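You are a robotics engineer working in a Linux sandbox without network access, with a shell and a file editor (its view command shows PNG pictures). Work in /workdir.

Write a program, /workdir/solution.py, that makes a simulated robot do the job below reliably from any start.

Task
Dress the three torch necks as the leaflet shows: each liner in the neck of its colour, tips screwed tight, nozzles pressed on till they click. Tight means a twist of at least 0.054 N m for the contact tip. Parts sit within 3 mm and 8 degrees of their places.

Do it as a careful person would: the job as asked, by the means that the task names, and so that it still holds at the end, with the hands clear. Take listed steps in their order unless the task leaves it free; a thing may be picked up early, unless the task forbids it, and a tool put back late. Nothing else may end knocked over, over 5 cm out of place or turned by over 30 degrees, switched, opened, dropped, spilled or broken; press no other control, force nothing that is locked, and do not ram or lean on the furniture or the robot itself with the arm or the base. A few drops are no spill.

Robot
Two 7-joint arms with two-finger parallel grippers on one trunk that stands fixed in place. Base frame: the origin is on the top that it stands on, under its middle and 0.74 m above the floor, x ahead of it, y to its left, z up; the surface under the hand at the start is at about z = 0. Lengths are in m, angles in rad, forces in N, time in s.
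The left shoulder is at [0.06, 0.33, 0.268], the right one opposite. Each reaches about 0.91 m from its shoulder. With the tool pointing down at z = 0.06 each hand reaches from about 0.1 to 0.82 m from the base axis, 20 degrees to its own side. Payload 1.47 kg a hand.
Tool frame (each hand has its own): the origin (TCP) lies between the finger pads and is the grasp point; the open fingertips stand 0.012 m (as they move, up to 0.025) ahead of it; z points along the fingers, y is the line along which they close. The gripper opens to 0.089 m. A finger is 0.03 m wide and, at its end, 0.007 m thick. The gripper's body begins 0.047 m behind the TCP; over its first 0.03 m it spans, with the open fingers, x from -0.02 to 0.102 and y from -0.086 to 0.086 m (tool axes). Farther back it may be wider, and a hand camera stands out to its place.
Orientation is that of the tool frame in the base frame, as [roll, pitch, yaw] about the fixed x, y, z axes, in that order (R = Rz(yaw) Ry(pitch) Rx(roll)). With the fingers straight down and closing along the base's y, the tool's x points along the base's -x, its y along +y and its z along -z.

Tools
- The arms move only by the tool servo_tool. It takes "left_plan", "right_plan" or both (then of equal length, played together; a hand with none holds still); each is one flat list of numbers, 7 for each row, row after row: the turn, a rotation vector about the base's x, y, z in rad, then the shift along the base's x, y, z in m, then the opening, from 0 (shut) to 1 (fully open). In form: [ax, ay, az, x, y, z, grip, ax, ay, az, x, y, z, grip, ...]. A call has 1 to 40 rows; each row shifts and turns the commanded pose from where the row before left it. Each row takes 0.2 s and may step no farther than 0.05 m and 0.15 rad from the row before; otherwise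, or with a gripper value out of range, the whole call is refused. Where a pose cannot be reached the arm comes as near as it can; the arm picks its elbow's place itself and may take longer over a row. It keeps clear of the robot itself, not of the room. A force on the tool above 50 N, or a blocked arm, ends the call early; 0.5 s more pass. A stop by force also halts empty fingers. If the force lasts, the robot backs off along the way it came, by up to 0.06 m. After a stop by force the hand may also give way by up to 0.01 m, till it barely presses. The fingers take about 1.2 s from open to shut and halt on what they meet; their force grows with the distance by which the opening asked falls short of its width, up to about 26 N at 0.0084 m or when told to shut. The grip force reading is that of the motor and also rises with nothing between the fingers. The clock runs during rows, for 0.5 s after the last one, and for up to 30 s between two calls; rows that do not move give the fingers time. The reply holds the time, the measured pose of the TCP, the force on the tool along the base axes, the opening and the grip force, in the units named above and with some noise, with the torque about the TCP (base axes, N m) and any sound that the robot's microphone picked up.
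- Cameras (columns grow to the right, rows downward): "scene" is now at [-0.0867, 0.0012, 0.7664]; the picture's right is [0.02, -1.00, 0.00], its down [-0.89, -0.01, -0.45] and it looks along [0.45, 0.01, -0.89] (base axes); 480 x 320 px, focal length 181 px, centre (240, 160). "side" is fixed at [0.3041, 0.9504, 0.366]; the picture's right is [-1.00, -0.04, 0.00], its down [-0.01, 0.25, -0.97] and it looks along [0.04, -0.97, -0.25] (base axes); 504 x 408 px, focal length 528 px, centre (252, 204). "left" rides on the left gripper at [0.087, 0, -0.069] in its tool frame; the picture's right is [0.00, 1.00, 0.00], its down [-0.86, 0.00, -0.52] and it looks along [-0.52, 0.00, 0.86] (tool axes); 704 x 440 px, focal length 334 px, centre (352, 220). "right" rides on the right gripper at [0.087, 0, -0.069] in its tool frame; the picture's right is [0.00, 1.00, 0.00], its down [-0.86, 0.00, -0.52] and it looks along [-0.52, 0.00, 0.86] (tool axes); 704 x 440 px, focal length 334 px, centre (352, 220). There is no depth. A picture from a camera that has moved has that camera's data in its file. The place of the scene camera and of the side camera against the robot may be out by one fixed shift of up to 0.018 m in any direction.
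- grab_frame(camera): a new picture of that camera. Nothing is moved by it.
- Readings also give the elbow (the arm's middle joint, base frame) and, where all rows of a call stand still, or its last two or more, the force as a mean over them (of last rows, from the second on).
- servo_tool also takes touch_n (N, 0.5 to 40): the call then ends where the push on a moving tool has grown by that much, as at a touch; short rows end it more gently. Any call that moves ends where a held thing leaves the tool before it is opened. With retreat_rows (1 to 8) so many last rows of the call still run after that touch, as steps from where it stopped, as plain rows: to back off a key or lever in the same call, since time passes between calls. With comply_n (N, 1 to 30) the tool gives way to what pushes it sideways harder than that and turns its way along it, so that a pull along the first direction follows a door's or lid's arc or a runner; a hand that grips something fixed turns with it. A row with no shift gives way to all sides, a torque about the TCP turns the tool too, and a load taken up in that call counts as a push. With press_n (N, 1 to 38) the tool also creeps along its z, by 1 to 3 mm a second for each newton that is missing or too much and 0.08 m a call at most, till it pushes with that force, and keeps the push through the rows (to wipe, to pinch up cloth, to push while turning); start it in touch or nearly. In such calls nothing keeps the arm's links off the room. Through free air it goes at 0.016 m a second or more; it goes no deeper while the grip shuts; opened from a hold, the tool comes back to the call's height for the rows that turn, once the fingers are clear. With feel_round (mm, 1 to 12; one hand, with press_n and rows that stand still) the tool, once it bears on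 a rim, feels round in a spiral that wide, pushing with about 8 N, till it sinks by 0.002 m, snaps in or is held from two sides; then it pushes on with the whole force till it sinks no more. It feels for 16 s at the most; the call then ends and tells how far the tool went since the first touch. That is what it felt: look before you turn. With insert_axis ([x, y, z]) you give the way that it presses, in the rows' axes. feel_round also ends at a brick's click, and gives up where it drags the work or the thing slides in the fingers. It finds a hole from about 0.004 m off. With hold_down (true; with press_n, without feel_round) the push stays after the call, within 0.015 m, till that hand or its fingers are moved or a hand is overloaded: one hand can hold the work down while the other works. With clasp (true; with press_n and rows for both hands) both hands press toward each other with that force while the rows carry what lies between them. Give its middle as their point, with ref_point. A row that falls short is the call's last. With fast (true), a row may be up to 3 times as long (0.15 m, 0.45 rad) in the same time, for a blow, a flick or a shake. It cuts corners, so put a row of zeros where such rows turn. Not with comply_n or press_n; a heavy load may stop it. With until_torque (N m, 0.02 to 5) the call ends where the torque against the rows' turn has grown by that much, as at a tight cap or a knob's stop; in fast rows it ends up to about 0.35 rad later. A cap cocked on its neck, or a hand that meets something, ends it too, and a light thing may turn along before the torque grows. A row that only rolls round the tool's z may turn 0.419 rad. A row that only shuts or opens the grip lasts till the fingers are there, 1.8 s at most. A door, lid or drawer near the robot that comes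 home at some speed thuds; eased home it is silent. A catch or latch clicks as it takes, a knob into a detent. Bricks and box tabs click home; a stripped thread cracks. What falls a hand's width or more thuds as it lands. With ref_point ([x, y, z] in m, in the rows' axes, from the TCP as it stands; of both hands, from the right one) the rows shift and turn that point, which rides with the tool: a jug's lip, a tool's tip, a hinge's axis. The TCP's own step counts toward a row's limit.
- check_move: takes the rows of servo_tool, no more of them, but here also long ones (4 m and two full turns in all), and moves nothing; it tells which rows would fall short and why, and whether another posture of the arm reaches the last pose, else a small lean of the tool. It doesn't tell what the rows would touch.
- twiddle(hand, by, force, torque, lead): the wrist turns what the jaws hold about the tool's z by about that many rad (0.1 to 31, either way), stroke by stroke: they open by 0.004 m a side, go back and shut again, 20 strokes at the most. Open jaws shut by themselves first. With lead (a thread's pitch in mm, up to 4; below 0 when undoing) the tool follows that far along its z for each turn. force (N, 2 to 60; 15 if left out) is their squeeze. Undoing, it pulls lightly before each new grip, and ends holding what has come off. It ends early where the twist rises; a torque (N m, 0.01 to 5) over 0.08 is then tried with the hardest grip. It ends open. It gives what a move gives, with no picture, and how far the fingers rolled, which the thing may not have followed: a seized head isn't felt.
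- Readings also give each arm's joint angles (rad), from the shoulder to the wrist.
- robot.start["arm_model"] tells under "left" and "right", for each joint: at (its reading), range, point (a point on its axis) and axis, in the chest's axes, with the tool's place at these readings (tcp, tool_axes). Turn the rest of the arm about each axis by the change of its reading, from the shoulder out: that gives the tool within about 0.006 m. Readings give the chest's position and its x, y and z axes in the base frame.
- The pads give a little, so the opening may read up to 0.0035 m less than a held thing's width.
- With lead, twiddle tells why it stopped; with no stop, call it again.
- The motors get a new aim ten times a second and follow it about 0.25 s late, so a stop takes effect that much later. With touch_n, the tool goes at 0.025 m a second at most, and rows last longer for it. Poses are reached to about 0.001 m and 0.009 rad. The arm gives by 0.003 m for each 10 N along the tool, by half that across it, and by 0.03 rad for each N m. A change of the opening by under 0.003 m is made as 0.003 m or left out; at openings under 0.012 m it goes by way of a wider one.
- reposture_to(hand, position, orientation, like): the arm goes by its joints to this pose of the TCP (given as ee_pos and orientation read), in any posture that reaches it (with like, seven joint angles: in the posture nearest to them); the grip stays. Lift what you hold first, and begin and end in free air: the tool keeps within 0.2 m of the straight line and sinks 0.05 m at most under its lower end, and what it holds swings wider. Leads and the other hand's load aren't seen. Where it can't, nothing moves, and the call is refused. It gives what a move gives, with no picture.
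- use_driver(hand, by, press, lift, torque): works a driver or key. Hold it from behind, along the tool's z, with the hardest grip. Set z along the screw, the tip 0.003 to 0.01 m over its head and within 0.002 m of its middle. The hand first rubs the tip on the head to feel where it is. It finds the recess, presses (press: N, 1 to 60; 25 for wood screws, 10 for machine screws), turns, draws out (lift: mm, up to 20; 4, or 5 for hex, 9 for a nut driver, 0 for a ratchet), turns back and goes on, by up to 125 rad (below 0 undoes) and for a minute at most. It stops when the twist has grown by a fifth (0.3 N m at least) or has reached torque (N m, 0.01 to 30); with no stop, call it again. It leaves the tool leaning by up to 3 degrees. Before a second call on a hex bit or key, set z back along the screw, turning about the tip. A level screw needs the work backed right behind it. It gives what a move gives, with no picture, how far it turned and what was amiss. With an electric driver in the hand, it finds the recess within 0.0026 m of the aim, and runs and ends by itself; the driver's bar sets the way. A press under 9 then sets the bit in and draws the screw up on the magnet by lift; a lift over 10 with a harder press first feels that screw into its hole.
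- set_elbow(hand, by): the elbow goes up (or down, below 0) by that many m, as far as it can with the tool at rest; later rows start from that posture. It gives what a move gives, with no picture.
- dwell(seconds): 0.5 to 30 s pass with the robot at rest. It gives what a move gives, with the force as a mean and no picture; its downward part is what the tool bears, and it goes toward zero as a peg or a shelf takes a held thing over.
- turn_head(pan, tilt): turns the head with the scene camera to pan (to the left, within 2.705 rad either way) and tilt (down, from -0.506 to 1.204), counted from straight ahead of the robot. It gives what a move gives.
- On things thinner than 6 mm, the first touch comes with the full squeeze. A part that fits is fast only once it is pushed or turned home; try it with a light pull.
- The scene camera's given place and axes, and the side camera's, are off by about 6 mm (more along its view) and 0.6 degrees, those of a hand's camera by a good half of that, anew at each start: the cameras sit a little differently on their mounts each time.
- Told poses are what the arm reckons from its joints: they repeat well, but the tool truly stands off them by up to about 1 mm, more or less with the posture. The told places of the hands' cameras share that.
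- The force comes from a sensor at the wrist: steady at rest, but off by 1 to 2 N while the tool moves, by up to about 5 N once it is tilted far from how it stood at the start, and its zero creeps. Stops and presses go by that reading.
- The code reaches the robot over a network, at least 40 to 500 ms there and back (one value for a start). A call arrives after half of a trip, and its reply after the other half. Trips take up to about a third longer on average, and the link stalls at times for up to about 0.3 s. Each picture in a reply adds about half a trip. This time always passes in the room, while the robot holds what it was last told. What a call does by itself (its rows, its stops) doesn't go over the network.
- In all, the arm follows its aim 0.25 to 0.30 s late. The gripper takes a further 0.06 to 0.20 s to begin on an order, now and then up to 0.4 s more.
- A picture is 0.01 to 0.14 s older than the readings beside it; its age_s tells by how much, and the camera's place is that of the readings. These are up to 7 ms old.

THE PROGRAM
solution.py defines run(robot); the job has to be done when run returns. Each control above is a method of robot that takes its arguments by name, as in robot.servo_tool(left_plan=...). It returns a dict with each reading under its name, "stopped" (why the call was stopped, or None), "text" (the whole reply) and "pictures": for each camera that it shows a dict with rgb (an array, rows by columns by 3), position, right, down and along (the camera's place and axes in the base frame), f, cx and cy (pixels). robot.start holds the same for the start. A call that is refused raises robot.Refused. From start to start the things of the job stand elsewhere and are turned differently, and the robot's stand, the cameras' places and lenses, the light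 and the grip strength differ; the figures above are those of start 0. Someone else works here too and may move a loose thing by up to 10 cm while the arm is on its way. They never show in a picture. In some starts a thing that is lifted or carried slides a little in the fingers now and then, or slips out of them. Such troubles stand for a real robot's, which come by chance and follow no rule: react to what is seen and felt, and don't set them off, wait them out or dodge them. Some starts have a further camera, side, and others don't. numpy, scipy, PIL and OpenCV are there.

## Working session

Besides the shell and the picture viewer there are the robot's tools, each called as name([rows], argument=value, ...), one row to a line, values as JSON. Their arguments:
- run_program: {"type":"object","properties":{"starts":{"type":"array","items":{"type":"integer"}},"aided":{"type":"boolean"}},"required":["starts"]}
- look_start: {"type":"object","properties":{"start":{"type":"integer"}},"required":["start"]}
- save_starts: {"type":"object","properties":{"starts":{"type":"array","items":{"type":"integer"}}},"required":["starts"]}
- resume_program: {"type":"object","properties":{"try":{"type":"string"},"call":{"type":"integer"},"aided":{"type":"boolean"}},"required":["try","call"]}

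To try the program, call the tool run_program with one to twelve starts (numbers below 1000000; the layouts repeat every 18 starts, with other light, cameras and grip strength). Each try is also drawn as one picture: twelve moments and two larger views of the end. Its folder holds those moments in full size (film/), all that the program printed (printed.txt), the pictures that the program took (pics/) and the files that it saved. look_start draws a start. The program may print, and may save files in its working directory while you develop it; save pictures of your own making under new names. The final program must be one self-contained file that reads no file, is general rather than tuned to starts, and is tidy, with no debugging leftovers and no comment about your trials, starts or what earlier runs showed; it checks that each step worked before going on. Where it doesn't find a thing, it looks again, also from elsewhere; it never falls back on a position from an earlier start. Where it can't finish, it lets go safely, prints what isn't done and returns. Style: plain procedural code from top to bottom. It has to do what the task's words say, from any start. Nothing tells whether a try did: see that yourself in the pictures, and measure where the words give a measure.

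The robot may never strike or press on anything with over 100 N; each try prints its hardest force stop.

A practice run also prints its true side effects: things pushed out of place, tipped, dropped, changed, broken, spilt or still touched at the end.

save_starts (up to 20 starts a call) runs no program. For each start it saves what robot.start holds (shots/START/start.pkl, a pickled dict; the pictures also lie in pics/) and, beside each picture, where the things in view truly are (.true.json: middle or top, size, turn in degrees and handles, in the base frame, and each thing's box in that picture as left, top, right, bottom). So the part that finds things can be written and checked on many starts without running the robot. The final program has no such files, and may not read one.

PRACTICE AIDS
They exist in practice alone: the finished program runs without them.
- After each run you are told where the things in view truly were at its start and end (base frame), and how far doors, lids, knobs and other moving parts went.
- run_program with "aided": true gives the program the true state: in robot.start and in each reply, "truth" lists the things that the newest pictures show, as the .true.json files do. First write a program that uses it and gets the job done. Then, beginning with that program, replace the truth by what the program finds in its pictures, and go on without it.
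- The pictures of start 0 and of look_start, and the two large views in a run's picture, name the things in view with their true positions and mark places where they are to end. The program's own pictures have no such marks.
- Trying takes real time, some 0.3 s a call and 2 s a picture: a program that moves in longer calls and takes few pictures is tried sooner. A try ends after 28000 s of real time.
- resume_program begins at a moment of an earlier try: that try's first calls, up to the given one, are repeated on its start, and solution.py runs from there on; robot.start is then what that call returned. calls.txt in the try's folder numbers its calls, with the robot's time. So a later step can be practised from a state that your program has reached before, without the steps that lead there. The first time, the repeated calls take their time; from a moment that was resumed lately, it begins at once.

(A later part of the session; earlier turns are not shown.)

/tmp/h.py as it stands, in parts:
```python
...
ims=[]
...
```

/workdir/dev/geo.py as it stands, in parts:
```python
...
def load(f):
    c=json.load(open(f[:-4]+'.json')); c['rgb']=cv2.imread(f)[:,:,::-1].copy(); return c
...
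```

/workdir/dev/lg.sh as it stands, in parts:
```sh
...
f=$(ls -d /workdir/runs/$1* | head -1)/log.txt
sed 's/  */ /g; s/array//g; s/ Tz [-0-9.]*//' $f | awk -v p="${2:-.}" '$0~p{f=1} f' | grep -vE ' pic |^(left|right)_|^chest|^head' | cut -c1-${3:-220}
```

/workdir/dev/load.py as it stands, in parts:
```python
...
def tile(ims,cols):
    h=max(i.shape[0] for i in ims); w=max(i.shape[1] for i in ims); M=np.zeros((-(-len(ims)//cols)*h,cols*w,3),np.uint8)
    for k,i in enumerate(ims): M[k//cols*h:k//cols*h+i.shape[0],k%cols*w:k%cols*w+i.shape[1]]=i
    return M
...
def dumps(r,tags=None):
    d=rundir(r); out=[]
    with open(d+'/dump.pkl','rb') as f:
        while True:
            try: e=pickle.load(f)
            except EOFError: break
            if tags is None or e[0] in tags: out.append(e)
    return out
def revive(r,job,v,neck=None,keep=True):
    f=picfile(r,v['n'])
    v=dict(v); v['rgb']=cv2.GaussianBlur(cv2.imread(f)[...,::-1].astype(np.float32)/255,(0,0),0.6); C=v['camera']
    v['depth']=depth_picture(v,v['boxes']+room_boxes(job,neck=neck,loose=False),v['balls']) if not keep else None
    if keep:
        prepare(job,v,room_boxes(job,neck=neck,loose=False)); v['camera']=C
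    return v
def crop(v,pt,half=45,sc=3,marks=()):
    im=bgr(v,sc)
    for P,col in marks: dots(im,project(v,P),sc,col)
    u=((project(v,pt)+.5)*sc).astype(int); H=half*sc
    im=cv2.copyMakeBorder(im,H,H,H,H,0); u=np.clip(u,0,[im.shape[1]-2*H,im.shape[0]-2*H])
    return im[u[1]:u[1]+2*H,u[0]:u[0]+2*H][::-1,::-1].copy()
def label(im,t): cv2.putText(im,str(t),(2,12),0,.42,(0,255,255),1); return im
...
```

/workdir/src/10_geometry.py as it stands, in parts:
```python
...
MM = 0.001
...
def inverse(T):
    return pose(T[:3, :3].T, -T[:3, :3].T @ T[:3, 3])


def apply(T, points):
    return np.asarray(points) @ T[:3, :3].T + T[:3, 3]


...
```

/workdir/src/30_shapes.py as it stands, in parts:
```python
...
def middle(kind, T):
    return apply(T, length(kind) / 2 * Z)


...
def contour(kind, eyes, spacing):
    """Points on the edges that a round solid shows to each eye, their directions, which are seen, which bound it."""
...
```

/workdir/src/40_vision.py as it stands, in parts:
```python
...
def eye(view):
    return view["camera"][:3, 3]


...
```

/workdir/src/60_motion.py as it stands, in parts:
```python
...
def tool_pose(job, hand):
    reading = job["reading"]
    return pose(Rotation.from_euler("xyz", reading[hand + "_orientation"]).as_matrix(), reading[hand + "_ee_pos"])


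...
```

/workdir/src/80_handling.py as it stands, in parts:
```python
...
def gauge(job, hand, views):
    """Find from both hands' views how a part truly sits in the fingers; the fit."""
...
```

```bash
cd /workdir; for s in 72 77; do grep -E '^necks|part blue liner|^!!!.*liner|free fit|plan blue|^examine' runs/026_start$s/log.txt | sed 's/  */ /g; s/array//g' | cut -c1-170 | head -12; echo; done; grep -B5 -A1 "met something" runs/026_start75/log.txt | grep -vE 'pic|make_safe|repos' | sed "s/  */ /g; s/stopped in row/stop/; s/: the force on the tool changed.*/ touch/" | cut -c1-200; grep -E 'part tip|plan tip' runs/026_start75/log.txt | sed 's/  */ /g' | cut -c1-170 | head -12
```

```text
necks {'blue': ([339.5, 135.2]), 'red': ([339.3, 50.5]), 'yellow': ([343.2, -35.9])}
 part blue liner [401. 158. 3.] [0.02 1. 0. ] 0.41
 part blue liner [402. 178. 29.] [0. 0. 1.] 0.42
 part blue liner [323. 4. 29.] [0. 0. 1.] 0.15
 part blue liner [406. 299. 29.] [0. 0. 1.] 0.35
 part blue liner [316. -59. 3.] [-0.03 -1. 0. ] 0.55
 plan blue liner [316. -59.] None
 plan blue liner [316. -59.] None
!!! the blue liner can't be got at; trying again
examine
 part blue liner [327.2 -14.4 29. ] yaw 0 rise 1.00 seen 0.45 fit 0.23 
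 free fit 0.67 [317.7 -60.1 2.9] [ 0.01 -1. 0.02] 

necks {'blue': ([341.5, 34.7]), 'red': ([341.9, -50.6]), 'yellow': ([ 342.1, -134.9])}
 part blue liner [405. 201. 29.] [0. 0. 1.] 0.26
 part blue liner [320. 84. 29.] [0. 0. 1.] 0.52
 plan blue liner [320. 84.] ('fit', 'left', 1.2, 'tilt 0')
!!! the blue liner isn't as it was seen before; trying again
examine
 free fit 0.79 [404.7 199.8 27.9] [0.01 0. 1. ] | truth d=[0.3 0.2 1.1] tilt 0 yaw -90.0 z [0.004, 0.054]
 plan blue liner [405. 200.] ('fit', 'left', 0.2, 'tilt 0')
 part blue liner [404.9 200.1 29. ] yaw 0 rise 1.00 seen 0.81 fit 0.96 | truth d=[ 0.1 -0.1 -0. ] tilt 0 yaw -90.0 z [0.004, 0.054]
 plan blue liner [405. 200.] ('fit', 'left', 0.2, 'tilt 0')
 part blue liner [ 316.4 -177.9 29. ] yaw 0 rise 1.00 seen 0.59 fit 0.36 | truth d=[ 23.6 212.9 88. ] tilt 0 yaw 98.0 z [0.092, 0.142]

 gauge fit 0.35 in tool [-0.7 0.1 5.2] [-0.994 0.003 0.11 ] moved [ 2.2 0.1 -15.4] foot [240.7 34.8 96. ] [-0.002 0.772 0.635] bias {'l': array([-0.5, -0.1, -0.5]), 'r': array([1. , 0.5, 0.1])} | trut
 433 servo l 747.6 [239.7 95.3 145.6] F [0.1, 0.1, 0.1] Tz 0.02 w 0.0279 e [ 0.1 -0. -0.5] [ 1. -1. -2.] 
 434 servo l 749.6 [239.3 83.1 135.4] F [0.1, 0.5, 0.1] Tz 0.05 w 0.0279 {'touch_n': 4} e [-0.4 14.8 11.5] [ 3. -3. -0.] ['stop 6 (left hand) touch
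!!! the fingers met something on their way to the tip; trying again
--
 gauge fit 0.39 in tool [-5.6 0. 9.1] [-1. 0.006 0.011] moved [-5. -0.1 3.9] foot [241.5 -6.3 88.6] [-0.006 0.622 0.783] bias {'l': array([-0.5, -0.1, -0.5]), 'r': array([1. , 0.5, 0.1])} | truth d=[-
 447 servo l 772.8 [240.2 40.3 147.9] F [-0.2, -0.1, 0.0] Tz 0.04 w 0.0279 e [ 0.1 -0.1 -0.2] [-3. -2. -3.] 
 448 servo l 774.9 [239.9 28.5 132.1] F [-0.1, -0.2, 0.1] Tz 0.04 w 0.0279 {'touch_n': 4} e [-0.3 9.8 11.4] [-3. -2. -3.] ['stop 7 (left hand) touch
!!! the fingers met something on their way to the tip; trying again
--
 gauge fit 0.45 in tool [-1.7 0.1 6. ] [-0.996 0.008 0.088] moved [ 3.9 0.1 -3.2] foot [241.3 42.2 136. ] [-0.003 0.749 0.662] bias {'l': array([-0.5, -0.1, -0.5]), 'r': array([1. , 0.5, 0.1])} | trut
 461 servo l 799.5 [240.4 99.7 187.2] F [0.2, -0.3, 0.4] Tz 0.01 w 0.0279 e [ 0.3 -0.1 -0.1] [ 2. 0. -5.] 
 462 servo l 801.4 [240.7 88.1 176.3] F [0.0, 0.3, 0.9] Tz 0.03 w 0.0279 {'touch_n': 4} e [ 0.5 14.5 12.2] [ 0. -2. -3.] ['stop 6 (left hand) touch
!!! the fingers met something on their way to the tip; trying again
 part tip [ 245. -158. 7.] [-0.98 -0.18 0. ] 0.97
 part tip [439. 30. 7.] [1. 0.04 0. ] 0.74
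 part tip [ 215. -292. 7.] [ 0.71 -0.7 0. ] 0.93
 plan tip [ 241. -160.] ('pass', 'left', 3.2, 'tilt 0')
 plan tip [437. 27.] ('shift', 'left', 6.6, 'tilt 0')
 plan tip [ 215. -292.] ('shift', 'left', 8.0, 'tilt 18')
 part tip [ 241.3 -159.8 6.6] yaw -171 rise 0.00 seen 0.69 fit 0.99 | truth d=[ 0.7 -0.2 -0.6] tilt 91 yaw -170.0 z [0.0, 0.013]
 plan tip [ 241. -160.] ('pass', 'left', 3.1, 'tilt 0')
 plan tip [437. 27.] ('shift', 'right', 6.5, 'tilt 0')
 plan tip [ 212. -295.] ('shift', 'right', 8.0, 'tilt 36')
 part tip [440.4 26.8 6.6] yaw 1 rise 0.00 seen 0.66 fit 0.94 | truth d=[-1.4 0.2 -0.6] tilt 91 yaw 2.0 z [0.0, 0.013]
 plan tip [440. 27.] ('shift', 'right', 6.5, 'tilt 0')
```

```bash
cd /workdir; grep -B5 "met something" runs/026_start75/log.txt | grep gauge | sed 's/bias.*|/|/; s/  */ /g'; awk '/===== tip/{f=1} f' runs/026_start75/log.txt | grep -m1 -B12 pass_over | grep -v pic | sed "s/  */ /g; s/stopped in row/stop/; s/: the force on the tool changed.*/ touch/" | cut -c1-170; cat > dev/t.py <<'E'
exec(open('/workdir/dev/load.py').read())
r='026_start75'; ims=[]
for tag,n,(job,hand,views),tr in dumps(r,('gauge',)):
    if 425<n<462:
        V=[revive(r,job,v) for v in views]; H=job['held'][hand]; T0=tool_pose(job,hand)@H['pose']; gauge(job,hand,V); T=tool_pose(job,hand)@H['pose']
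        for v in V:
            P=apply(T,contour('tip',apply(inverse(T),eye(v))[None],1.5*MM)[0][0])
            ims.append(label(crop(v,middle('tip',T0),60,2,[(P,(0,255,0))]),n))
cv2.imwrite('v/a.png',tile(ims,6))
E
OMP_NUM_THREADS=1 python3 dev/t.py
```

```text
 gauge fit 0.35 in tool [-0.7 0.1 5.2] [-0.994 0.003 0.11 ] moved [ 2.2 0.1 -15.4] foot [240.7 34.8 96. ] [-0.002 0.772 0.635] | truth d=[-1.7 2.8 1.2] tilt 46 yaw -90.0 z [0.092, 0.127]
 gauge fit 0.39 in tool [-5.6 0. 9.1] [-1. 0.006 0.011] moved [-5. -0.1 3.9] foot [241.5 -6.3 88.6] [-0.006 0.622 0.783] | truth d=[-1.3 -2.2 -1.2] tilt 40 yaw -89.0 z [0.084, 0.12]
 gauge fit 0.45 in tool [-1.7 0.1 6. ] [-0.996 0.008 0.088] moved [ 3.9 0.1 -3.2] foot [241.3 42.2 136. ] [-0.003 0.749 0.662] | truth d=[-1.2 1.9 0.7] tilt 45 yaw -89.0 z [0.132, 0.167]
 318 servo l 476.3 [ 333. -135. 177.4] F [-0.2, 0.2, -0.7] Tz -0.01 w 0.0275 e [-0.2 -0.2 -1.1] [-5. 3. -1.] 
 319 repos l 477.5 [ 332.9 -135.3 190.7] F [0.0, -0.3, -0.4] Tz 0.04 w 0.0275 e [ 0.4 -0.5 0.7] [-3. 1. 1.] 
 320 repos l 479.4 [ 262.9 -156.4 190.3] F [-0.2, -0.4, -0.2] Tz 0.01 w 0.0275 e [0. 0.2 0.3] [-2. 3. -1.] 
 321 repos l 480.6 [ 263.2 -157.2 82. ] F [-0.3, 0.0, -0.2] Tz 0.0 w 0.0275 e [ 0.3 -0.6 0.2] [-0. 3. -3.] 
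 part tip [ 241.3 -159.8 6.6] yaw -171 rise 0.00 seen 0.69 fit 0.99 | truth d=[ 0.7 -0.2 -0.6] tilt 91 yaw -170.0 z [0.0, 0.013]
 part blue liner [316. 12.6 2.5] yaw -90 rise 0.00 seen 0.60 fit 0.37 | truth d=[ 24. 22.4 114.5] tilt 0 yaw -173.0 z [0.092, 0.142]
 plan tip [ 241. -160.] ('pass', 'left', 3.1, 'tilt 0')
 323 servo l 482.3 [ 262.7 -156. 72.2] F [-0.2, -0.2, -0.5] Tz 0.01 w 0.0275 e [0.1 0.2 0.4] [-2. 2. 2.] 
 325 servo l 485.0 [ 262.9 -156.7 27.1] F [-0.1, -0.2, 0.1] Tz 0.01 w 0.0275 {'touch_n': 5} e [ 0.3 -0.5 0.3] [-2. 2. 2.] 
 326 servo l 486.3 [ 262.9 -156.7 27.1] F [-0.3, -0.3, 0.3] Tz 0.02 w 0.0143 e [ 0.3 -0.5 0.3] [-2. 4. 2.] 
 327 servo l 487.8 [ 263. -156.4 82.2] F [-0.2, -0.1, -0.4] Tz 0.01 w 0.0143 e [ 0.4 -0.2 0.4] [-2. 4. 2.] 
pass_over left
```

View /workdir/v/a.png

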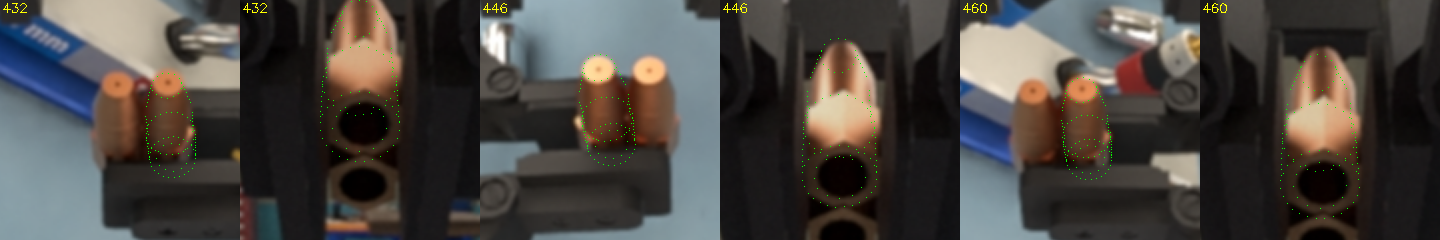

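```bash
cd /workdir; awk '$1==327{f=1} $1==500{exit} f' runs/026_start75/log.txt | grep -vE ' pic |repos|plan |part (blue|noz|diff|ring)' | sed "s/  */ /g; s/stopped in row/stop/; s/: the force on the tool changed.*/ touch/; s/ e \[.*\] \[[-0-9. ]*\] / /; s/bias.*|/|/; s/ Tz [-0-9.]*//" | awk '/===== tip red/{f=1} f' | cut -c1-160 | head -70
```

```text
===== tip red after call 379 cpu 62 wall 540
pick tip
 384 servo r 653.8 [341.1 34.3 215. ] F [0.2, 0.3, 0.2] w 0.0269 
 part tip [440.4 26.8 6.6] yaw 1 rise 0.00 seen 0.66 fit 0.94 | truth d=[-1.4 0.2 -0.6] tilt 91 yaw 2.0 z [0.0, 0.013]
 388 servo r 659.3 [428.6 26.1 71.9] F [0.2, 0.2, 0.4] w 0.0269 
 390 servo r 662.0 [428.9 26.5 26.7] F [0.3, 0.0, 0.3] w 0.0269 {'touch_n': 5} 
 391 servo r 663.5 [428.9 26.5 26.7] F [0.2, -0.1, 0.3] w 0.0143 
 392 servo r 665.0 [428.6 26.3 80.9] F [-0.2, 0.1, 0.1] w 0.0143 
put_down right
 395 servo r 673.2 [ 360.2 -318.6 38.5] F [-0.2, 0.0, 0.1] w 0.0143 
 396 servo r 675.7 [ 360.7 -318.6 27.1] F [0.2, 0.5, 0.7] w 0.0143 {'touch_n': 3} ['stop 8 (right hand) touch
 397 servo r 677.0 [ 360.7 -318.6 27.1] F [0.5, 0.4, 0.3] w 0.0265 
 398 servo r 678.3 [ 360.2 -318.6 82.1] F [-0.1, 0.2, -0.2] w 0.0265 
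 part tip [ 361.5 -329.7 6.6] yaw -91 rise 0.00 seen 0.65 fit 0.42 | truth d=[-1.5 0.7 -0.6] tilt 91 yaw -90.0 z [0.0, 0.013]
pick tip
 400 servo r 688.6 [ 360.2 -318.6 82. ] F [0.2, 0.2, 0.0] w 0.0513 
 part tip [ 214.9 -293.3 6.6] yaw -48 rise 0.00 seen 0.55 fit 0.98 | truth d=[-0.9 0.3 -0.6] tilt 91 yaw -45.0 z [0.0, 0.013]
 403 servo r 698.9 [ 229.5 -280.1 68.9] F [0.3, 0.2, 0.6] w 0.0513 
 405 servo r 701.5 [ 214.5 -293.9 28.2] F [-0.1, 0.3, 0.8] w 0.0513 {'touch_n': 5} 
 406 servo r 702.8 [ 214.6 -293.7 28.5] F [0.2, 0.4, 1.4] w 0.0371 
 407 servo r 704.3 [ 232.2 -277.2 77.6] F [0.2, 0.2, 0.1] w 0.0371 
put_down right
 409 servo r 708.7 [ 352.5 -330. 40.3] F [-0.7, -0.5, 4.2] w 0.0371 
 410 servo r 709.8 [ 352.4 -330.1 40.2] F [0.3, 0.2, 0.4] w 0.0371 {'touch_n': 3} ['stop 2 (right hand) touch
 411 servo r 711.1 [ 352.4 -330.1 40.2] F [0.4, 0.3, 0.5] w 0.0493 
 412 servo r 712.4 [ 351.7 -329.7 94.6] F [-0.5, 0.0, 0.3] w 0.0493 
 part tip [ 361.5 -329.7 6.6] yaw -91 rise 0.00 seen 0.34 fit 0.49 | truth d=[-0.5 0.7 -0.6] tilt 91 yaw -90.0 z [0.0, 0.013]
pick tip
 414 servo r 714.5 [ 351.9 -329.5 95.2] F [-0.1, 0.0, 0.3] w 0.0272 
 part tip [ 361.5 -329.7 6.6] yaw -91 rise 0.00 seen 0.46 fit 0.62 | truth d=[-0.5 0.7 -0.6] tilt 91 yaw -90.0 z [0.0, 0.013]
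 417 servo r 718.7 [ 362.3 -308.6 71.9] F [-0.1, 0.0, 0.1] w 0.0272 
 419 servo r 721.4 [ 361.9 -308.3 27.2] F [0.1, 0.0, 0.3] w 0.0272 {'touch_n': 5} 
 420 servo r 722.7 [ 361.7 -308.3 27.2] F [0.1, -0.1, 0.5] w 0.0143 
 421 servo r 724.2 [ 361.7 -308.3 81.4] F [0.0, 0.1, -0.1] w 0.0143 
pass_over right
 427 servo l 739.3 [ 49.4 710.3 340. ] F [-0.7, -0.3, -0.1] w 0.0279 
 gauge fit 0.35 in tool [-0.7 0.1 5.2] [-0.994 0.003 0.11 ] moved [ 2.2 0.1 -15.4] foot [240.7 34.8 96. ] [-0.002 0.772 0.635] | truth d=[-1.7 2.8 1.2] tilt 46 
 433 servo l 747.6 [239.7 95.3 145.6] F [0.1, 0.1, 0.1] w 0.0279 
 434 servo l 749.6 [239.3 83.1 135.4] F [0.1, 0.5, 0.1] w 0.0279 {'touch_n': 4} ['stop 6 (left hand) touch
!!! the fingers met something on their way to the tip; trying again
make_safe
 435 servo l 751.9 [239.8 114.6 161.6] F [0.1, 0.1, 0.0] w 0.0279 {'touch_n': 15} 
 436 servo r 754.4 [240.4 -0.5 124.7] F [0.0, 0.7, -0.3] w 0.0143 {'touch_n': 15} 
pass_over right
 gauge fit 0.39 in tool [-5.6 0. 9.1] [-1. 0.006 0.011] moved [-5. -0.1 3.9] foot [241.5 -6.3 88.6] [-0.006 0.622 0.783] | truth d=[-1.3 -2.2 -1.2] tilt 40 yaw 
 447 servo l 772.8 [240.2 40.3 147.9] F [-0.2, -0.1, 0.0] w 0.0279 
 448 servo l 774.9 [239.9 28.5 132.1] F [-0.1, -0.2, 0.1] w 0.0279 {'touch_n': 4} ['stop 7 (left hand) touch
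!!! the fingers met something on their way to the tip; trying again
make_safe
 449 servo l 777.2 [239.7 53.1 164.6] F [-0.5, -0.4, 0.1] w 0.0279 {'touch_n': 15} 
 450 servo r 779.5 [240.1 -50.9 113.6] F [0.2, 0.0, -0.4] w 0.0143 {'touch_n': 15} 
pass_over right
 gauge fit 0.45 in tool [-1.7 0.1 6. ] [-0.996 0.008 0.088] moved [ 3.9 0.1 -3.2] foot [241.3 42.2 136. ] [-0.003 0.749 0.662] | truth d=[-1.2 1.9 0.7] tilt 45 
 461 servo l 799.5 [240.4 99.7 187.2] F [0.2, -0.3, 0.4] w 0.0279 
 462 servo l 801.4 [240.7 88.1 176.3] F [0.0, 0.3, 0.9] w 0.0279 {'touch_n': 4} ['stop 6 (left hand) touch
!!! the fingers met something on their way to the tip; trying again
make_safe
 463 servo l 803.8 [240.3 117.5 202.7] F [0.0, -0.3, 0.5] w 0.0279 {'touch_n': 15} 
 464 servo r 806.0 [240.8 5.2 164.9] F [0.3, 0.5, -0.3] w 0.0143 {'touch_n': 15} 
put_down right
 472 servo r 821.3 [ 360.4 -344.6 41.9] F [0.2, 0.1, -0.2] w 0.0143 
 473 servo r 822.8 [ 360.3 -345.6 38.6] F [0.2, -0.1, 0.2] w 0.0143 {'touch_n': 3} ['stop 4 (right hand) touch
 474 servo r 824.1 [ 360.3 -345.5 38.5] F [0.1, 0.0, 0.2] w 0.0265 
 475 servo r 825.5 [ 360. -345.5 93.2] F [0.4, 0.1, -0.2] w 0.0265 
 part tip [ 359.4 -349.7 18.6] yaw 0 rise 1.00 seen 0.39 fit 0.18 | truth d=[ -0.4 12.7 -11.6] tilt 95 yaw 160.0 z [-0.003, 0.016]
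pick tip
scan [ 360. -330. 0.] 3 0
 478 servo r 833.1 [ 359.7 -212.6 161.1] F [0.1, -0.1, 0.2] w 0.0884 
 part tip [ 359.4 -336.8 6.6] yaw 87 rise 0.00 seen 0.46 fit 0.24 | truth d=[-0.4 -0.2 0.4] tilt 95 yaw 160.0 z [-0.003, 0.016]
 part tip [ 361. -336.7 6.6] yaw 86 rise 0.00 seen 0.46 fit 0.42 | truth d=[-2. -0.3 0.4] tilt 95 yaw 160.0 z [-0.003, 0.016]
```

```bash
cd /workdir; ls; ls src dev runs | head -100; wc -l src/*.py; cat dev/build.sh
```

```text
__pycache__
dev
pics
runs
shots
solution.py
src
start0
v
dev:
a.py
b.py
ba.py
ba2.py
build.sh
c.py
core0.py
debug.py
dims.py
dims2.py
dims3.py
e.py
ed.py
exp6.py
exp7.py
fing.py
fing2.py
g1.py
g2.py
g3.py
g4.py
g5.py
g6.py
g7.py
gb.py
gb2.py
geo.py
gf.py
hb.py
k.py
last.sh
lg.sh
lib0.py
lib1.py
load.py
mc.py
mont.py
ov.py
pb.py
rb.py
sb.py
show.py
slips.py
survdata.py
t.py
t4.py
unused.py
w1.py
why.py
wrap.py
x1.py
x2.py
x3.py
x4.py
x5.py
x6.py

runs:
002_start0
003_start0
003_start3
004_start0
005_start18
006_start18
007_start0
007_start20
007_start29
007_start31
007_start33
008_start3
009_start20
009_start3
010_start12
010_start3
010_start5
011_start12
012_start12
013_start12
014_start1
014_start2
014_start4
014_start6
014_start7
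014_start8
015_start10
015_start8
015_start9
016_start1
016_start2
016_start6
016_start7
016_start8
016_start9
017_start10
017_start11
017_start13
017_start14
017_start15
017_start16
   152 src/10_geometry.py
   137 src/20_arms.py
    98 src/30_shapes.py
   156 src/40_vision.py
    61 src/45_colours.py
   120 src/50_room.py
   189 src/55_parts.py
   341 src/60_motion.py
    99 src/70_grasps.py
   245 src/75_looking.py
   245 src/80_handling.py
   229 src/85_necks.py
   122 src/90_job.py
  2194 total
#!/bin/bash
# build.sh [debug [RUN CALL [experiment.py]]]
cd /workdir; cat src/*.py > solution.py
[ "$1" = debug ] && cat dev/debug.py >> solution.py
if [ -n "$2" ]; then python3 - "$2" "$3" >> solution.py <<'P'
import sys,pickle,base64,zlib,glob
d=glob.glob(f'/workdir/runs/{sys.argv[1]}*')[0]; f=open(d+'/dump.pkl','rb'); n=int(sys.argv[2]); job=None
while True:
    try: e=pickle.load(f)
    except EOFError: break
    if e[0] in('dress','mark','height') and e[1]==n: job=e[2][0]
assert job is not None
print('import base64,zlib\n_JOB=_pk.loads(zlib.decompress(base64.b64decode(%r)))'%base64.b64encode(zlib.compress(pickle.dumps(job))))
print(f'''_S['n']={n}
def new_job(robot):
    _JOB['robot']=robot; _S['job']=_JOB; return _JOB
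def survey(job): pass
''')
P
fi
[ -n "$4" ] && cat "$4" >> solution.py
python3 -c "compile(open('/workdir/solution.py').read(),'s','exec')"
```

```bash
cd /workdir; cat src/10_geometry.py src/20_arms.py src/30_shapes.py
```

```text
"""Dress three torch necks with liners, rings, diffusers, contact tips and nozzles.

The hand cameras find the necks and the parts by fitting their shapes to the pictures. Each part is picked up, passed
to the other hand where it lies the wrong way for its neck, lined up under both cameras, lowered by touch and then
measured on its seat. Tips are screwed down till the wrist feels the twist, nozzles pushed till they click.
"""
import re
from contextlib import suppress
from itertools import product

import cv2
import numpy as np
from scipy.spatial.transform import Rotation

MM = 0.001
X, Y, Z = np.eye(3)
DOWN = np.diag([-1.0, 1.0, -1.0])
HANDS = ("left", "right")
OPEN = 0.0888


# ---------------------------------------------------------------- geometry

def unit(v):
    v = np.asarray(v, float)
    return v / (np.linalg.norm(v, axis=-1, keepdims=True) + 1e-12)


def norm(v):
    return np.linalg.norm(v, axis=-1)


def turn(vector):
    return Rotation.from_rotvec(vector).as_matrix()


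def rotvec(R):
    return Rotation.from_matrix(R).as_rotvec()


def pose(R=np.eye(3), p=(0, 0, 0)):
    T = np.eye(4)
    T[:3, :3] = R
    T[:3, 3] = p
    return T


def inverse(T):
    return pose(T[:3, :3].T, -T[:3, :3].T @ T[:3, 3])


def apply(T, points):
    return np.asarray(points) @ T[:3, :3].T + T[:3, 3]


def shifted(T, shift):
    return pose(T[:3, :3], T[:3, 3] + shift)


def frame(axis, hint=(0.6, 0.48, 0.64)):
    """Axes with z along `axis` and x as near to `hint` as can be."""
    z = unit(axis)
    y = unit(np.cross(z, hint))
    return np.stack([np.cross(y, z), y, z], axis=-1)


def ramp(values, zero, one):
    return np.clip((values - zero) / (one - zero), 0, 1)


def grid(*axes):
    return np.stack(np.meshgrid(*axes, indexing="ij"), axis=-1)


def heading(angle):
    return np.stack([np.cos(angle), np.sin(angle), 0.0 * angle], axis=-1)


def swing(a, b):
    """The shortest rotation that takes direction a to direction b."""
    axis = np.cross(a, b)
    return turn(unit(axis) * np.arctan2(norm(axis), np.dot(a, b)))


def box(T, low, high):
    """A box between two corners given in the axes of T: its pose and its half sizes."""
    low, high = np.array(low, float), np.array(high, float)
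    return T @ pose(p=(low + high) / 2), np.abs(high - low) / 2


def stack(boxes):
    return np.array([b[0] for b in boxes]), np.array([b[1] for b in boxes])


def point_gaps(points, boxes):
    """Distance of each point from each box."""
    poses, halves = stack(boxes)
    local = np.einsum("...mi,mij->...mj", points[..., None, :] - poses[:, :3, 3], poses[:, :3, :3])
    outside = np.abs(local) - halves
    return norm(np.maximum(outside, 0)) + np.minimum(outside.max(-1), 0)


def box_gaps(frames, carried, boxes):
    """Least gap between the boxes and the boxes carried square in each of the frames (separating axes)."""
    own_poses, own_halves = stack(carried)
    gaps = np.full(len(frames), 1.0)
    own = frames[:, :3, :3].transpose(0, 2, 1)
    reach = (norm(own_poses[:, :3, 3]) + norm(own_halves)).max()
    distances = point_gaps(frames[:, :3, 3], boxes)
    for (T, half), distance in zip(boxes, distances.T):
        near = distance < reach + 0.04
        a, b = own[near], T[:3, :3].T
        crossed = unit(np.cross(a[:, :, None], b[None, None]).reshape(-1, 9, 3))
        axes = np.concatenate([a, np.broadcast_to(b, a.shape), crossed], axis=1)
        local = axes @ a.transpose(0, 2, 1)
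        apart = np.abs(axes @ (frames[near, :3, 3] - T[:3, 3])[..., None] + local @ own_poses[:, :3, 3].T)
        apart -= np.abs(local) @ own_halves.T + (np.abs(axes @ b.T) @ half)[..., None]
        apart[norm(axes) < 0.5] = -1
        gaps[near] = np.minimum(gaps[near], apart.max(1).min(1))
    return gaps


def box_hits(origin, directions, T, half):
    """How far the rays run till they meet the box; infinite where they miss."""
    start = apply(inverse(T), origin)
    along = directions @ T[:3, :3] + 1e-12
    a, b = (-half - start) / along, (half - start) / along
    enter, leave = np.minimum(a, b).max(-1), np.maximum(a, b).min(-1)
    return np.where((enter < leave) & (enter > 0), enter, np.inf)


def ball_hits(origin, directions, centre, size):
    along = directions @ (centre - origin)
    depth = size ** 2 - norm(centre - origin) ** 2 + along ** 2
    return np.where((depth > 0) & (along > size), along - np.sqrt(np.abs(depth)), np.inf)


def climb(score, starts, spread, rounds=5, count=80):
    """The best row found by trying rows ever closer around the best ones so far, and its score."""
    random = np.random.default_rng(len(starts))
    rows = np.array(starts, float)
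    for level in range(rounds):
        leaders = rows[np.argsort(-score(rows))[:max(1, 6 - 2 * level)]]
        tries = leaders[np.arange(count) % len(leaders)]
        rows = np.vstack([leaders, tries + random.normal(size=tries.shape) * spread * 0.6 ** level])
    scores = score(rows)
    return rows[scores.argmax()], scores.max()


def fittest(found):
    """Of some rows, each with its score, the best."""
    return max(found, key=lambda pair: pair[1])


# ---------------------------------------------------------------- the arms

def arm_model(start, hand):
    """Joint axes of one arm at its start posture, and balls that cover its links.

    The robot keeps its hands farther from an arm's shoulder and foot than their shapes ask: the balls that aren't
    "real", and those of the "post", stand for that.
    """
    model = start["arm_model"][hand]
    chest = pose(np.array(start["chest axes"]).T, start["chest position"])
    points = apply(chest, model["point"])
    axes = unit(np.array(model["axis"]) @ chest[:3, :3].T)
    tool = chest @ pose(turn(rotvec(np.array(model["tool_axes"]).T)), model["tcp"])
    shoulder, upper, elbow, wrist, flange = points[[1, 2, 3, 5, 6]]
    foot, forearm = shoulder * [1, 1, 0], axes[4] * np.dot(elbow - wrist, axes[4])
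    balls = [(0, foot + [-0.006, 0, z], 0.058) for z in np.linspace(0.02, 0.195, 6)]
    balls += [(1, shoulder + k * axes[1], 0.063) for k in (-0.045, 0, 0.045)]
    balls += [(2, shoulder + k * (upper - shoulder), 0.062) for k in (0.3, 0.55, 0.8)]
    balls += [(3, elbow + k * axes[3], 0.055) for k in (-0.04, 0.04)]
    balls += [(4, wrist + k * forearm, 0.055) for k in (0.9, 0.7, 0.5)]
    balls += [(5, wrist + 0.25 * forearm, 0.06), (5, wrist, 0.065)]
    balls += [(6, flange - k * tool[:3, 2], 0.046) for k in (0.0, 0.05, 0.1)]
    wider = [(2, shoulder + k * (upper - shoulder) + side * axes[1], 0.061)
             for k, side in product((0, 0.18, 0.36), (-0.08, 0.08))]
    wider += [(3, upper + 0.1 * (shoulder - upper) + side * axes[3], 0.068) for side in (-0.035, 0.035)]
    links, centres, radii = map(np.array, zip(*balls, *wider))
    return {"points": points, "axes": axes, "at": np.array(model["at"]), "range": np.array(model["range"]),
            "tool": tool, "side": np.sign(axes[0, 2]), "foot": foot,
            "links": links, "centres": centres, "radii": radii, "real": np.arange(len(links)) < len(balls),
            "post": foot + np.array([[17, 0, 51], [-27, 0, 56], [10, 0, 147]]) * MM,
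            "girth": np.array([72, 74, 62]) * MM}


def link_motions(arm, joints):
    """For each posture, how the base and the seven links have moved since the start."""
    angles = np.atleast_2d(joints) - arm["at"]
    motions = np.tile(np.eye(4), (len(angles), 8, 1, 1))
    for i, (point, axis) in enumerate(zip(arm["points"], arm["axes"])):
        K = np.cross(np.eye(3), axis)
        a = angles[:, i, None, None]
        step = motions[:, i + 1]
        step[:, :3, :3] += np.sin(a) * K + (1 - np.cos(a)) * (K @ K)
        step[:, :3, 3] = point - step[:, :3, :3] @ point
        motions[:, i + 1] = motions[:, i] @ step
    return motions


def tool_poses(arm, joints):
    return link_motions(arm, joints)[:, 7] @ arm["tool"]


def arm_balls(arm, joints):
    motions = link_motions(arm, joints)[:, arm["links"]]
    return np.einsum("nkij,kj->nki", motions[..., :3, :3], arm["centres"]) + motions[..., :3, 3]


def solve_joints(arm, targets, seeds, rounds=25):
    """Postures near the seeds that reach the targets, with the upper arm's twist kept; and which ones do."""
    joints = np.array(seeds, float)
    for _ in range(rounds):
        motions = link_motions(arm, joints)
        tool = motions[:, 7] @ arm["tool"]
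        error = np.hstack([targets[:, :3, 3] - tool[:, :3, 3],
                           0.2 * rotvec(targets[:, :3, :3] @ tool[:, :3, :3].transpose(0, 2, 1))])
        axes = np.einsum("nkij,kj->nki", motions[:, :7, :3, :3], arm["axes"])
        points = np.einsum("nkij,kj->nki", motions[:, :7, :3, :3], arm["points"]) + motions[:, :7, :3, 3]
        J = np.concatenate([np.cross(axes, tool[:, None, :3, 3] - points), 0.2 * axes], axis=2)
        J[:, 2] = 0
        normal = J.transpose(0, 2, 1) @ J + 1e-4 * np.eye(6)
        step = (J @ np.linalg.solve(normal, error[..., None]))[..., 0]
        joints += step / np.maximum(1, np.abs(step).max(1, keepdims=True) / 0.5)
    joints[:, 0::2] = (joints[:, 0::2] + np.pi) % (2 * np.pi) - np.pi
    return joints, norm(error) < 0.5 * MM


def elbow_up_seeds(arm, targets, twist, wrist=0):
    """Rough elbow-up postures for the targets; `wrist` is 1 or -1 to turn it over, which reaches closer to the base."""
    reach = targets[:, :3, 3] - 0.247 * targets[:, :3, 2] - arm["points"][1]
    bearing = np.arctan2(reach[:, 1], reach[:, 0])
    seeds = np.tile([0, 0, twist, 1.9, 2.6 * wrist, -0.4 if wrist else 1.2, 0], (len(targets), 1)).astype(float)
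    seeds[:, 0] = arm["side"] * bearing
    seeds[:, 1] = 2.6 * (norm(reach[:, :2]) - 0.42)
    seeds[:, 3] = 1.9 - 2.5 * (norm(reach[:, :2]) - 0.4)
    tool = tool_poses(arm, seeds)
    across = np.einsum("nji,nj->ni", tool[:, :3, :3], targets[:, :3, 0])
    seeds[:, 6] = np.sign(arm["axes"][6] @ arm["tool"][:3, 2]) * np.arctan2(across[:, 1], across[:, 0])
    return seeds


def joint_margin(arm, joints):
    return np.minimum(joints - arm["range"][:, 0], arm["range"][:, 1] - joints).min(-1)


def finger_end(width):
    """How far the fingertips stand ahead of the TCP at this opening."""
    return np.sqrt(0.055 ** 2 - (0.035465 - (OPEN - min(width, OPEN)) / 2) ** 2) - 0.0299


def finger_boxes(width):
    """The two fingers with their ribs, in the tool frame."""
    boxes = []
    for side in (1, -1):
        tip = pose(p=(0, side * width / 2, finger_end(width)))
        boxes.append(box(tip, [-16 * MM, 0, 0], np.array([16, side * 7, -42]) * MM))
        boxes.append(box(tip, np.array([-8, side * 7, -12]) * MM, np.array([8, side * 14, -42]) * MM))
    return boxes


def gripper_boxes(width):
    """Fingers, links, body and camera, in the tool frame."""
    end, half = finger_end(width) / MM, width / MM / 2
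    links = 55 + 0.72 * half
    corners = [([-17, -half - 24, end - 42], [17, half + 24, end - 54]),
               ([-19, -half - 36, end - 54], [19, half + 36, end - 70]),
               ([-18, -links, end - 66], [18, links, -102]),
               ([-28, -55, -55], [28, 55, -90]), ([-40, -55, -90], [40, 55, -155]),
               ([68, -17, -60], [105, 17, -102]), ([30, -8, -80], [85, 8, -132]), ([-59, -22, -78], [-30, 22, -120])]
    return finger_boxes(width) + [box(np.eye(4), np.array(a) * MM, np.array(b) * MM) for a, b in corners]


def disc_boxes(centre, radius, height, count=4):
    """Boxes that together cover an upright cylinder."""
    corner = np.array([radius, np.tan(np.pi / 2 / count) * radius, 0])
    return [box(pose(turn(k * np.pi / count * Z), centre), -corner, corner + height * Z) for k in range(count)]


def stand_boxes(arms):
    """The camera mast, the flanges that the arms stand on, and their plugs."""
    boxes = disc_boxes(np.zeros(3), 0.05, 0.055)
    boxes.append(box(np.eye(4), [-0.09, -0.04, 0.05], [0.06, 0.045, 0.105]))
    boxes.append(box(pose(turn(-0.12 * Y)), [-0.03, -0.025, 0.1], [0.025, 0.025, 0.85]))
    for arm in arms.values():
        boxes += disc_boxes(arm["foot"], 0.063, 0.009, 6)
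        boxes.append(box(pose(p=arm["foot"]), [-0.105, -0.04, 0], [-0.04, 0.04, 0.05]))
    return boxes


# ---------------------------------------------------------------- shapes of the parts

# Outer profile from foot to top as (height, radius), and the bores at the foot and at the top, in mm.
LINER = ([(0, 2.5), (50, 2.5)], (0, 0))
SHAPES = {
    "blue liner": LINER, "red liner": LINER, "yellow liner": LINER,
    "ring": ([(0, 11.5), (12, 11.5)], (7.3, 7.3)),
    "diffuser": ([(0, 10), (14, 10)], (7.3, 7.3)),
    "tip": ([(0, 6.6), (14, 6.6), (14, 6), (25.4, 6), (37.2, 3.6)], (4.5, 0)),
    "nozzle": ([(0, 12.8), (12, 12.8), (12, 12), (32, 12), (54, 9.3)], (0, 7.6)),
    "collar": ([(77, 11.2), (92, 11.2)], (0, 0)),
    "stem": ([(92, 6.85), (117, 6.85), (118.5, 5.65), (118.5, 4.25), (127, 4.0)], (0, 0)),
}
# The height of each part's foot when it is home, and how much of its length the fingers leave bare to put it there.
SEATS = {"blue liner": 0.092, "red liner": 0.092, "yellow liner": 0.092,
         "ring": 0.092, "diffuser": 0.104, "tip": 0.118, "nozzle": 0.104}
BARE = {"blue liner": 0.034, "red liner": 0.034, "yellow liner": 0.034,
        "ring": 0.003, "diffuser": 0.004, "tip": 0.016, "nozzle": 0.027}


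def profile(kind):
    return np.array(SHAPES[kind][0], float) * MM


def length(kind):
    return profile(kind)[-1, 0]


def radius(kind):
    return profile(kind)[:, 1].max()


def middle(kind, T):
    return apply(T, length(kind) / 2 * Z)


def part_box(kind, T, margin=0.0):
    r = radius(kind) + margin
    return box(T, [-r, -r, profile(kind)[0, 0] - margin], [r, r, length(kind) + margin])


def flipped(kind, T):
    """The same room taken up, end for end."""
    return T @ pose(turn(np.pi * X), length(kind) * Z)


def inside_solid(kind, points, eyes):
    """Whether the way from each point to its eye leads through the solid; all in the solid's axes."""
    heights, radii = profile(kind).T
    rays = eyes[:, None] - points
    nearest = -(points[..., :2] * rays[..., :2]).sum(-1) / ((rays[..., :2] ** 2).sum(-1) + 1e-12)
    levels = (heights - points[..., 2:]) / (rays[..., 2:] + 1e-12)
    steps = np.concatenate([np.maximum(nearest, 2e-4)[..., None], levels], axis=-1)
    probes = points[..., None, :] + steps[..., None] * rays[..., None, :]
    wall = np.interp(probes[..., 2], heights + np.linspace(-1e-6, 1e-6, len(heights)), radii, left=0, right=0)
    off_axis = norm(probes[..., :2])
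    through_bore = (off_axis[..., 1:] < (min(SHAPES[kind][1]) + 0.1) * MM).all(-1)
    return ((steps > 1e-4) & (steps < 1) & (off_axis < wall - 0.2 * MM)).any(-1) & ~through_bore


def contour(kind, eyes, spacing):
    """Points on the edges that a round solid shows to each eye, their directions, which are seen, which bound it."""
    corners = profile(kind)
    bearing, distance = np.arctan2(eyes[:, 1], eyes[:, 0])[:, None], norm(eyes[:, :2])[:, None] + 1e-9
    points, tangents, seen, bounding = [], [], [], []

    def add(angles, r, h, tangent, visible, outer):
        c, s = np.cos(angles), np.sin(angles)
        points.append(np.stack([r * c, r * s, h + 0 * c], -1))
        outward, around, up = tangent
        tangents.append(np.stack([outward * c - around * s, outward * s + around * c, up + 0 * c], -1))
        seen.append(np.broadcast_to(visible, c.shape))
        bounding.append(np.broadcast_to(outer, c.shape))

    for low, high in zip(corners, corners[1:]):
        count = int((high[0] - low[0]) / spacing)
        if count:
            h, r = (low + (np.arange(count)[:, None] + 0.5) / count * (high - low)).T
            slope = (high[1] - low[1]) / (high[0] - low[0])
            cosine = (r + (eyes[:, 2:] - h) * slope) / distance
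            for side in (1, -1):
                add(bearing + side * np.arccos(np.clip(cosine, -1, 1)), r, h, (slope, 0, 1), np.abs(cosine) < 1, True)
    faces = unit(np.diff(np.vstack([corners[0] * [1, 0], corners, corners[-1] * [1, 0]]), axis=0))
    for (h, r), below, above in zip(corners, faces, faces[1:]):
        if below[1] * above[0] - below[0] * above[1] > 0.4:
            angles = bearing + np.linspace(0, 2 * np.pi, max(8, int(6.28 * r / spacing)), endpoint=False)
            facing = [face[0] * (distance * np.cos(angles - bearing) - r) - face[1] * (eyes[:, 2:] - h) > 0
                      for face in (below, above)]
            add(angles, r, h, (0, 1, 0), facing[0] | facing[1], facing[0] != facing[1])
    for bore, h, side in zip(np.array(SHAPES[kind][1]) * MM, corners[[0, -1], 0], (-1, 1)):
        if bore:
            angles = bearing + np.linspace(0, 2 * np.pi, max(8, int(4 * bore / spacing)), endpoint=False)
            rise = side * (eyes[:, 2:] - h)
            through = 2 * min(SHAPES[kind][1]) * MM * np.cos(angles - bearing) * rise > 1.1 * length(kind) * distance
            add(angles, bore, h, (0, 1, 0), (rise > 0.3 * distance) | ((rise < 0) & through), False)
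    return tuple(np.concatenate(column, axis=1) for column in (points, tangents, seen, bounding))
```

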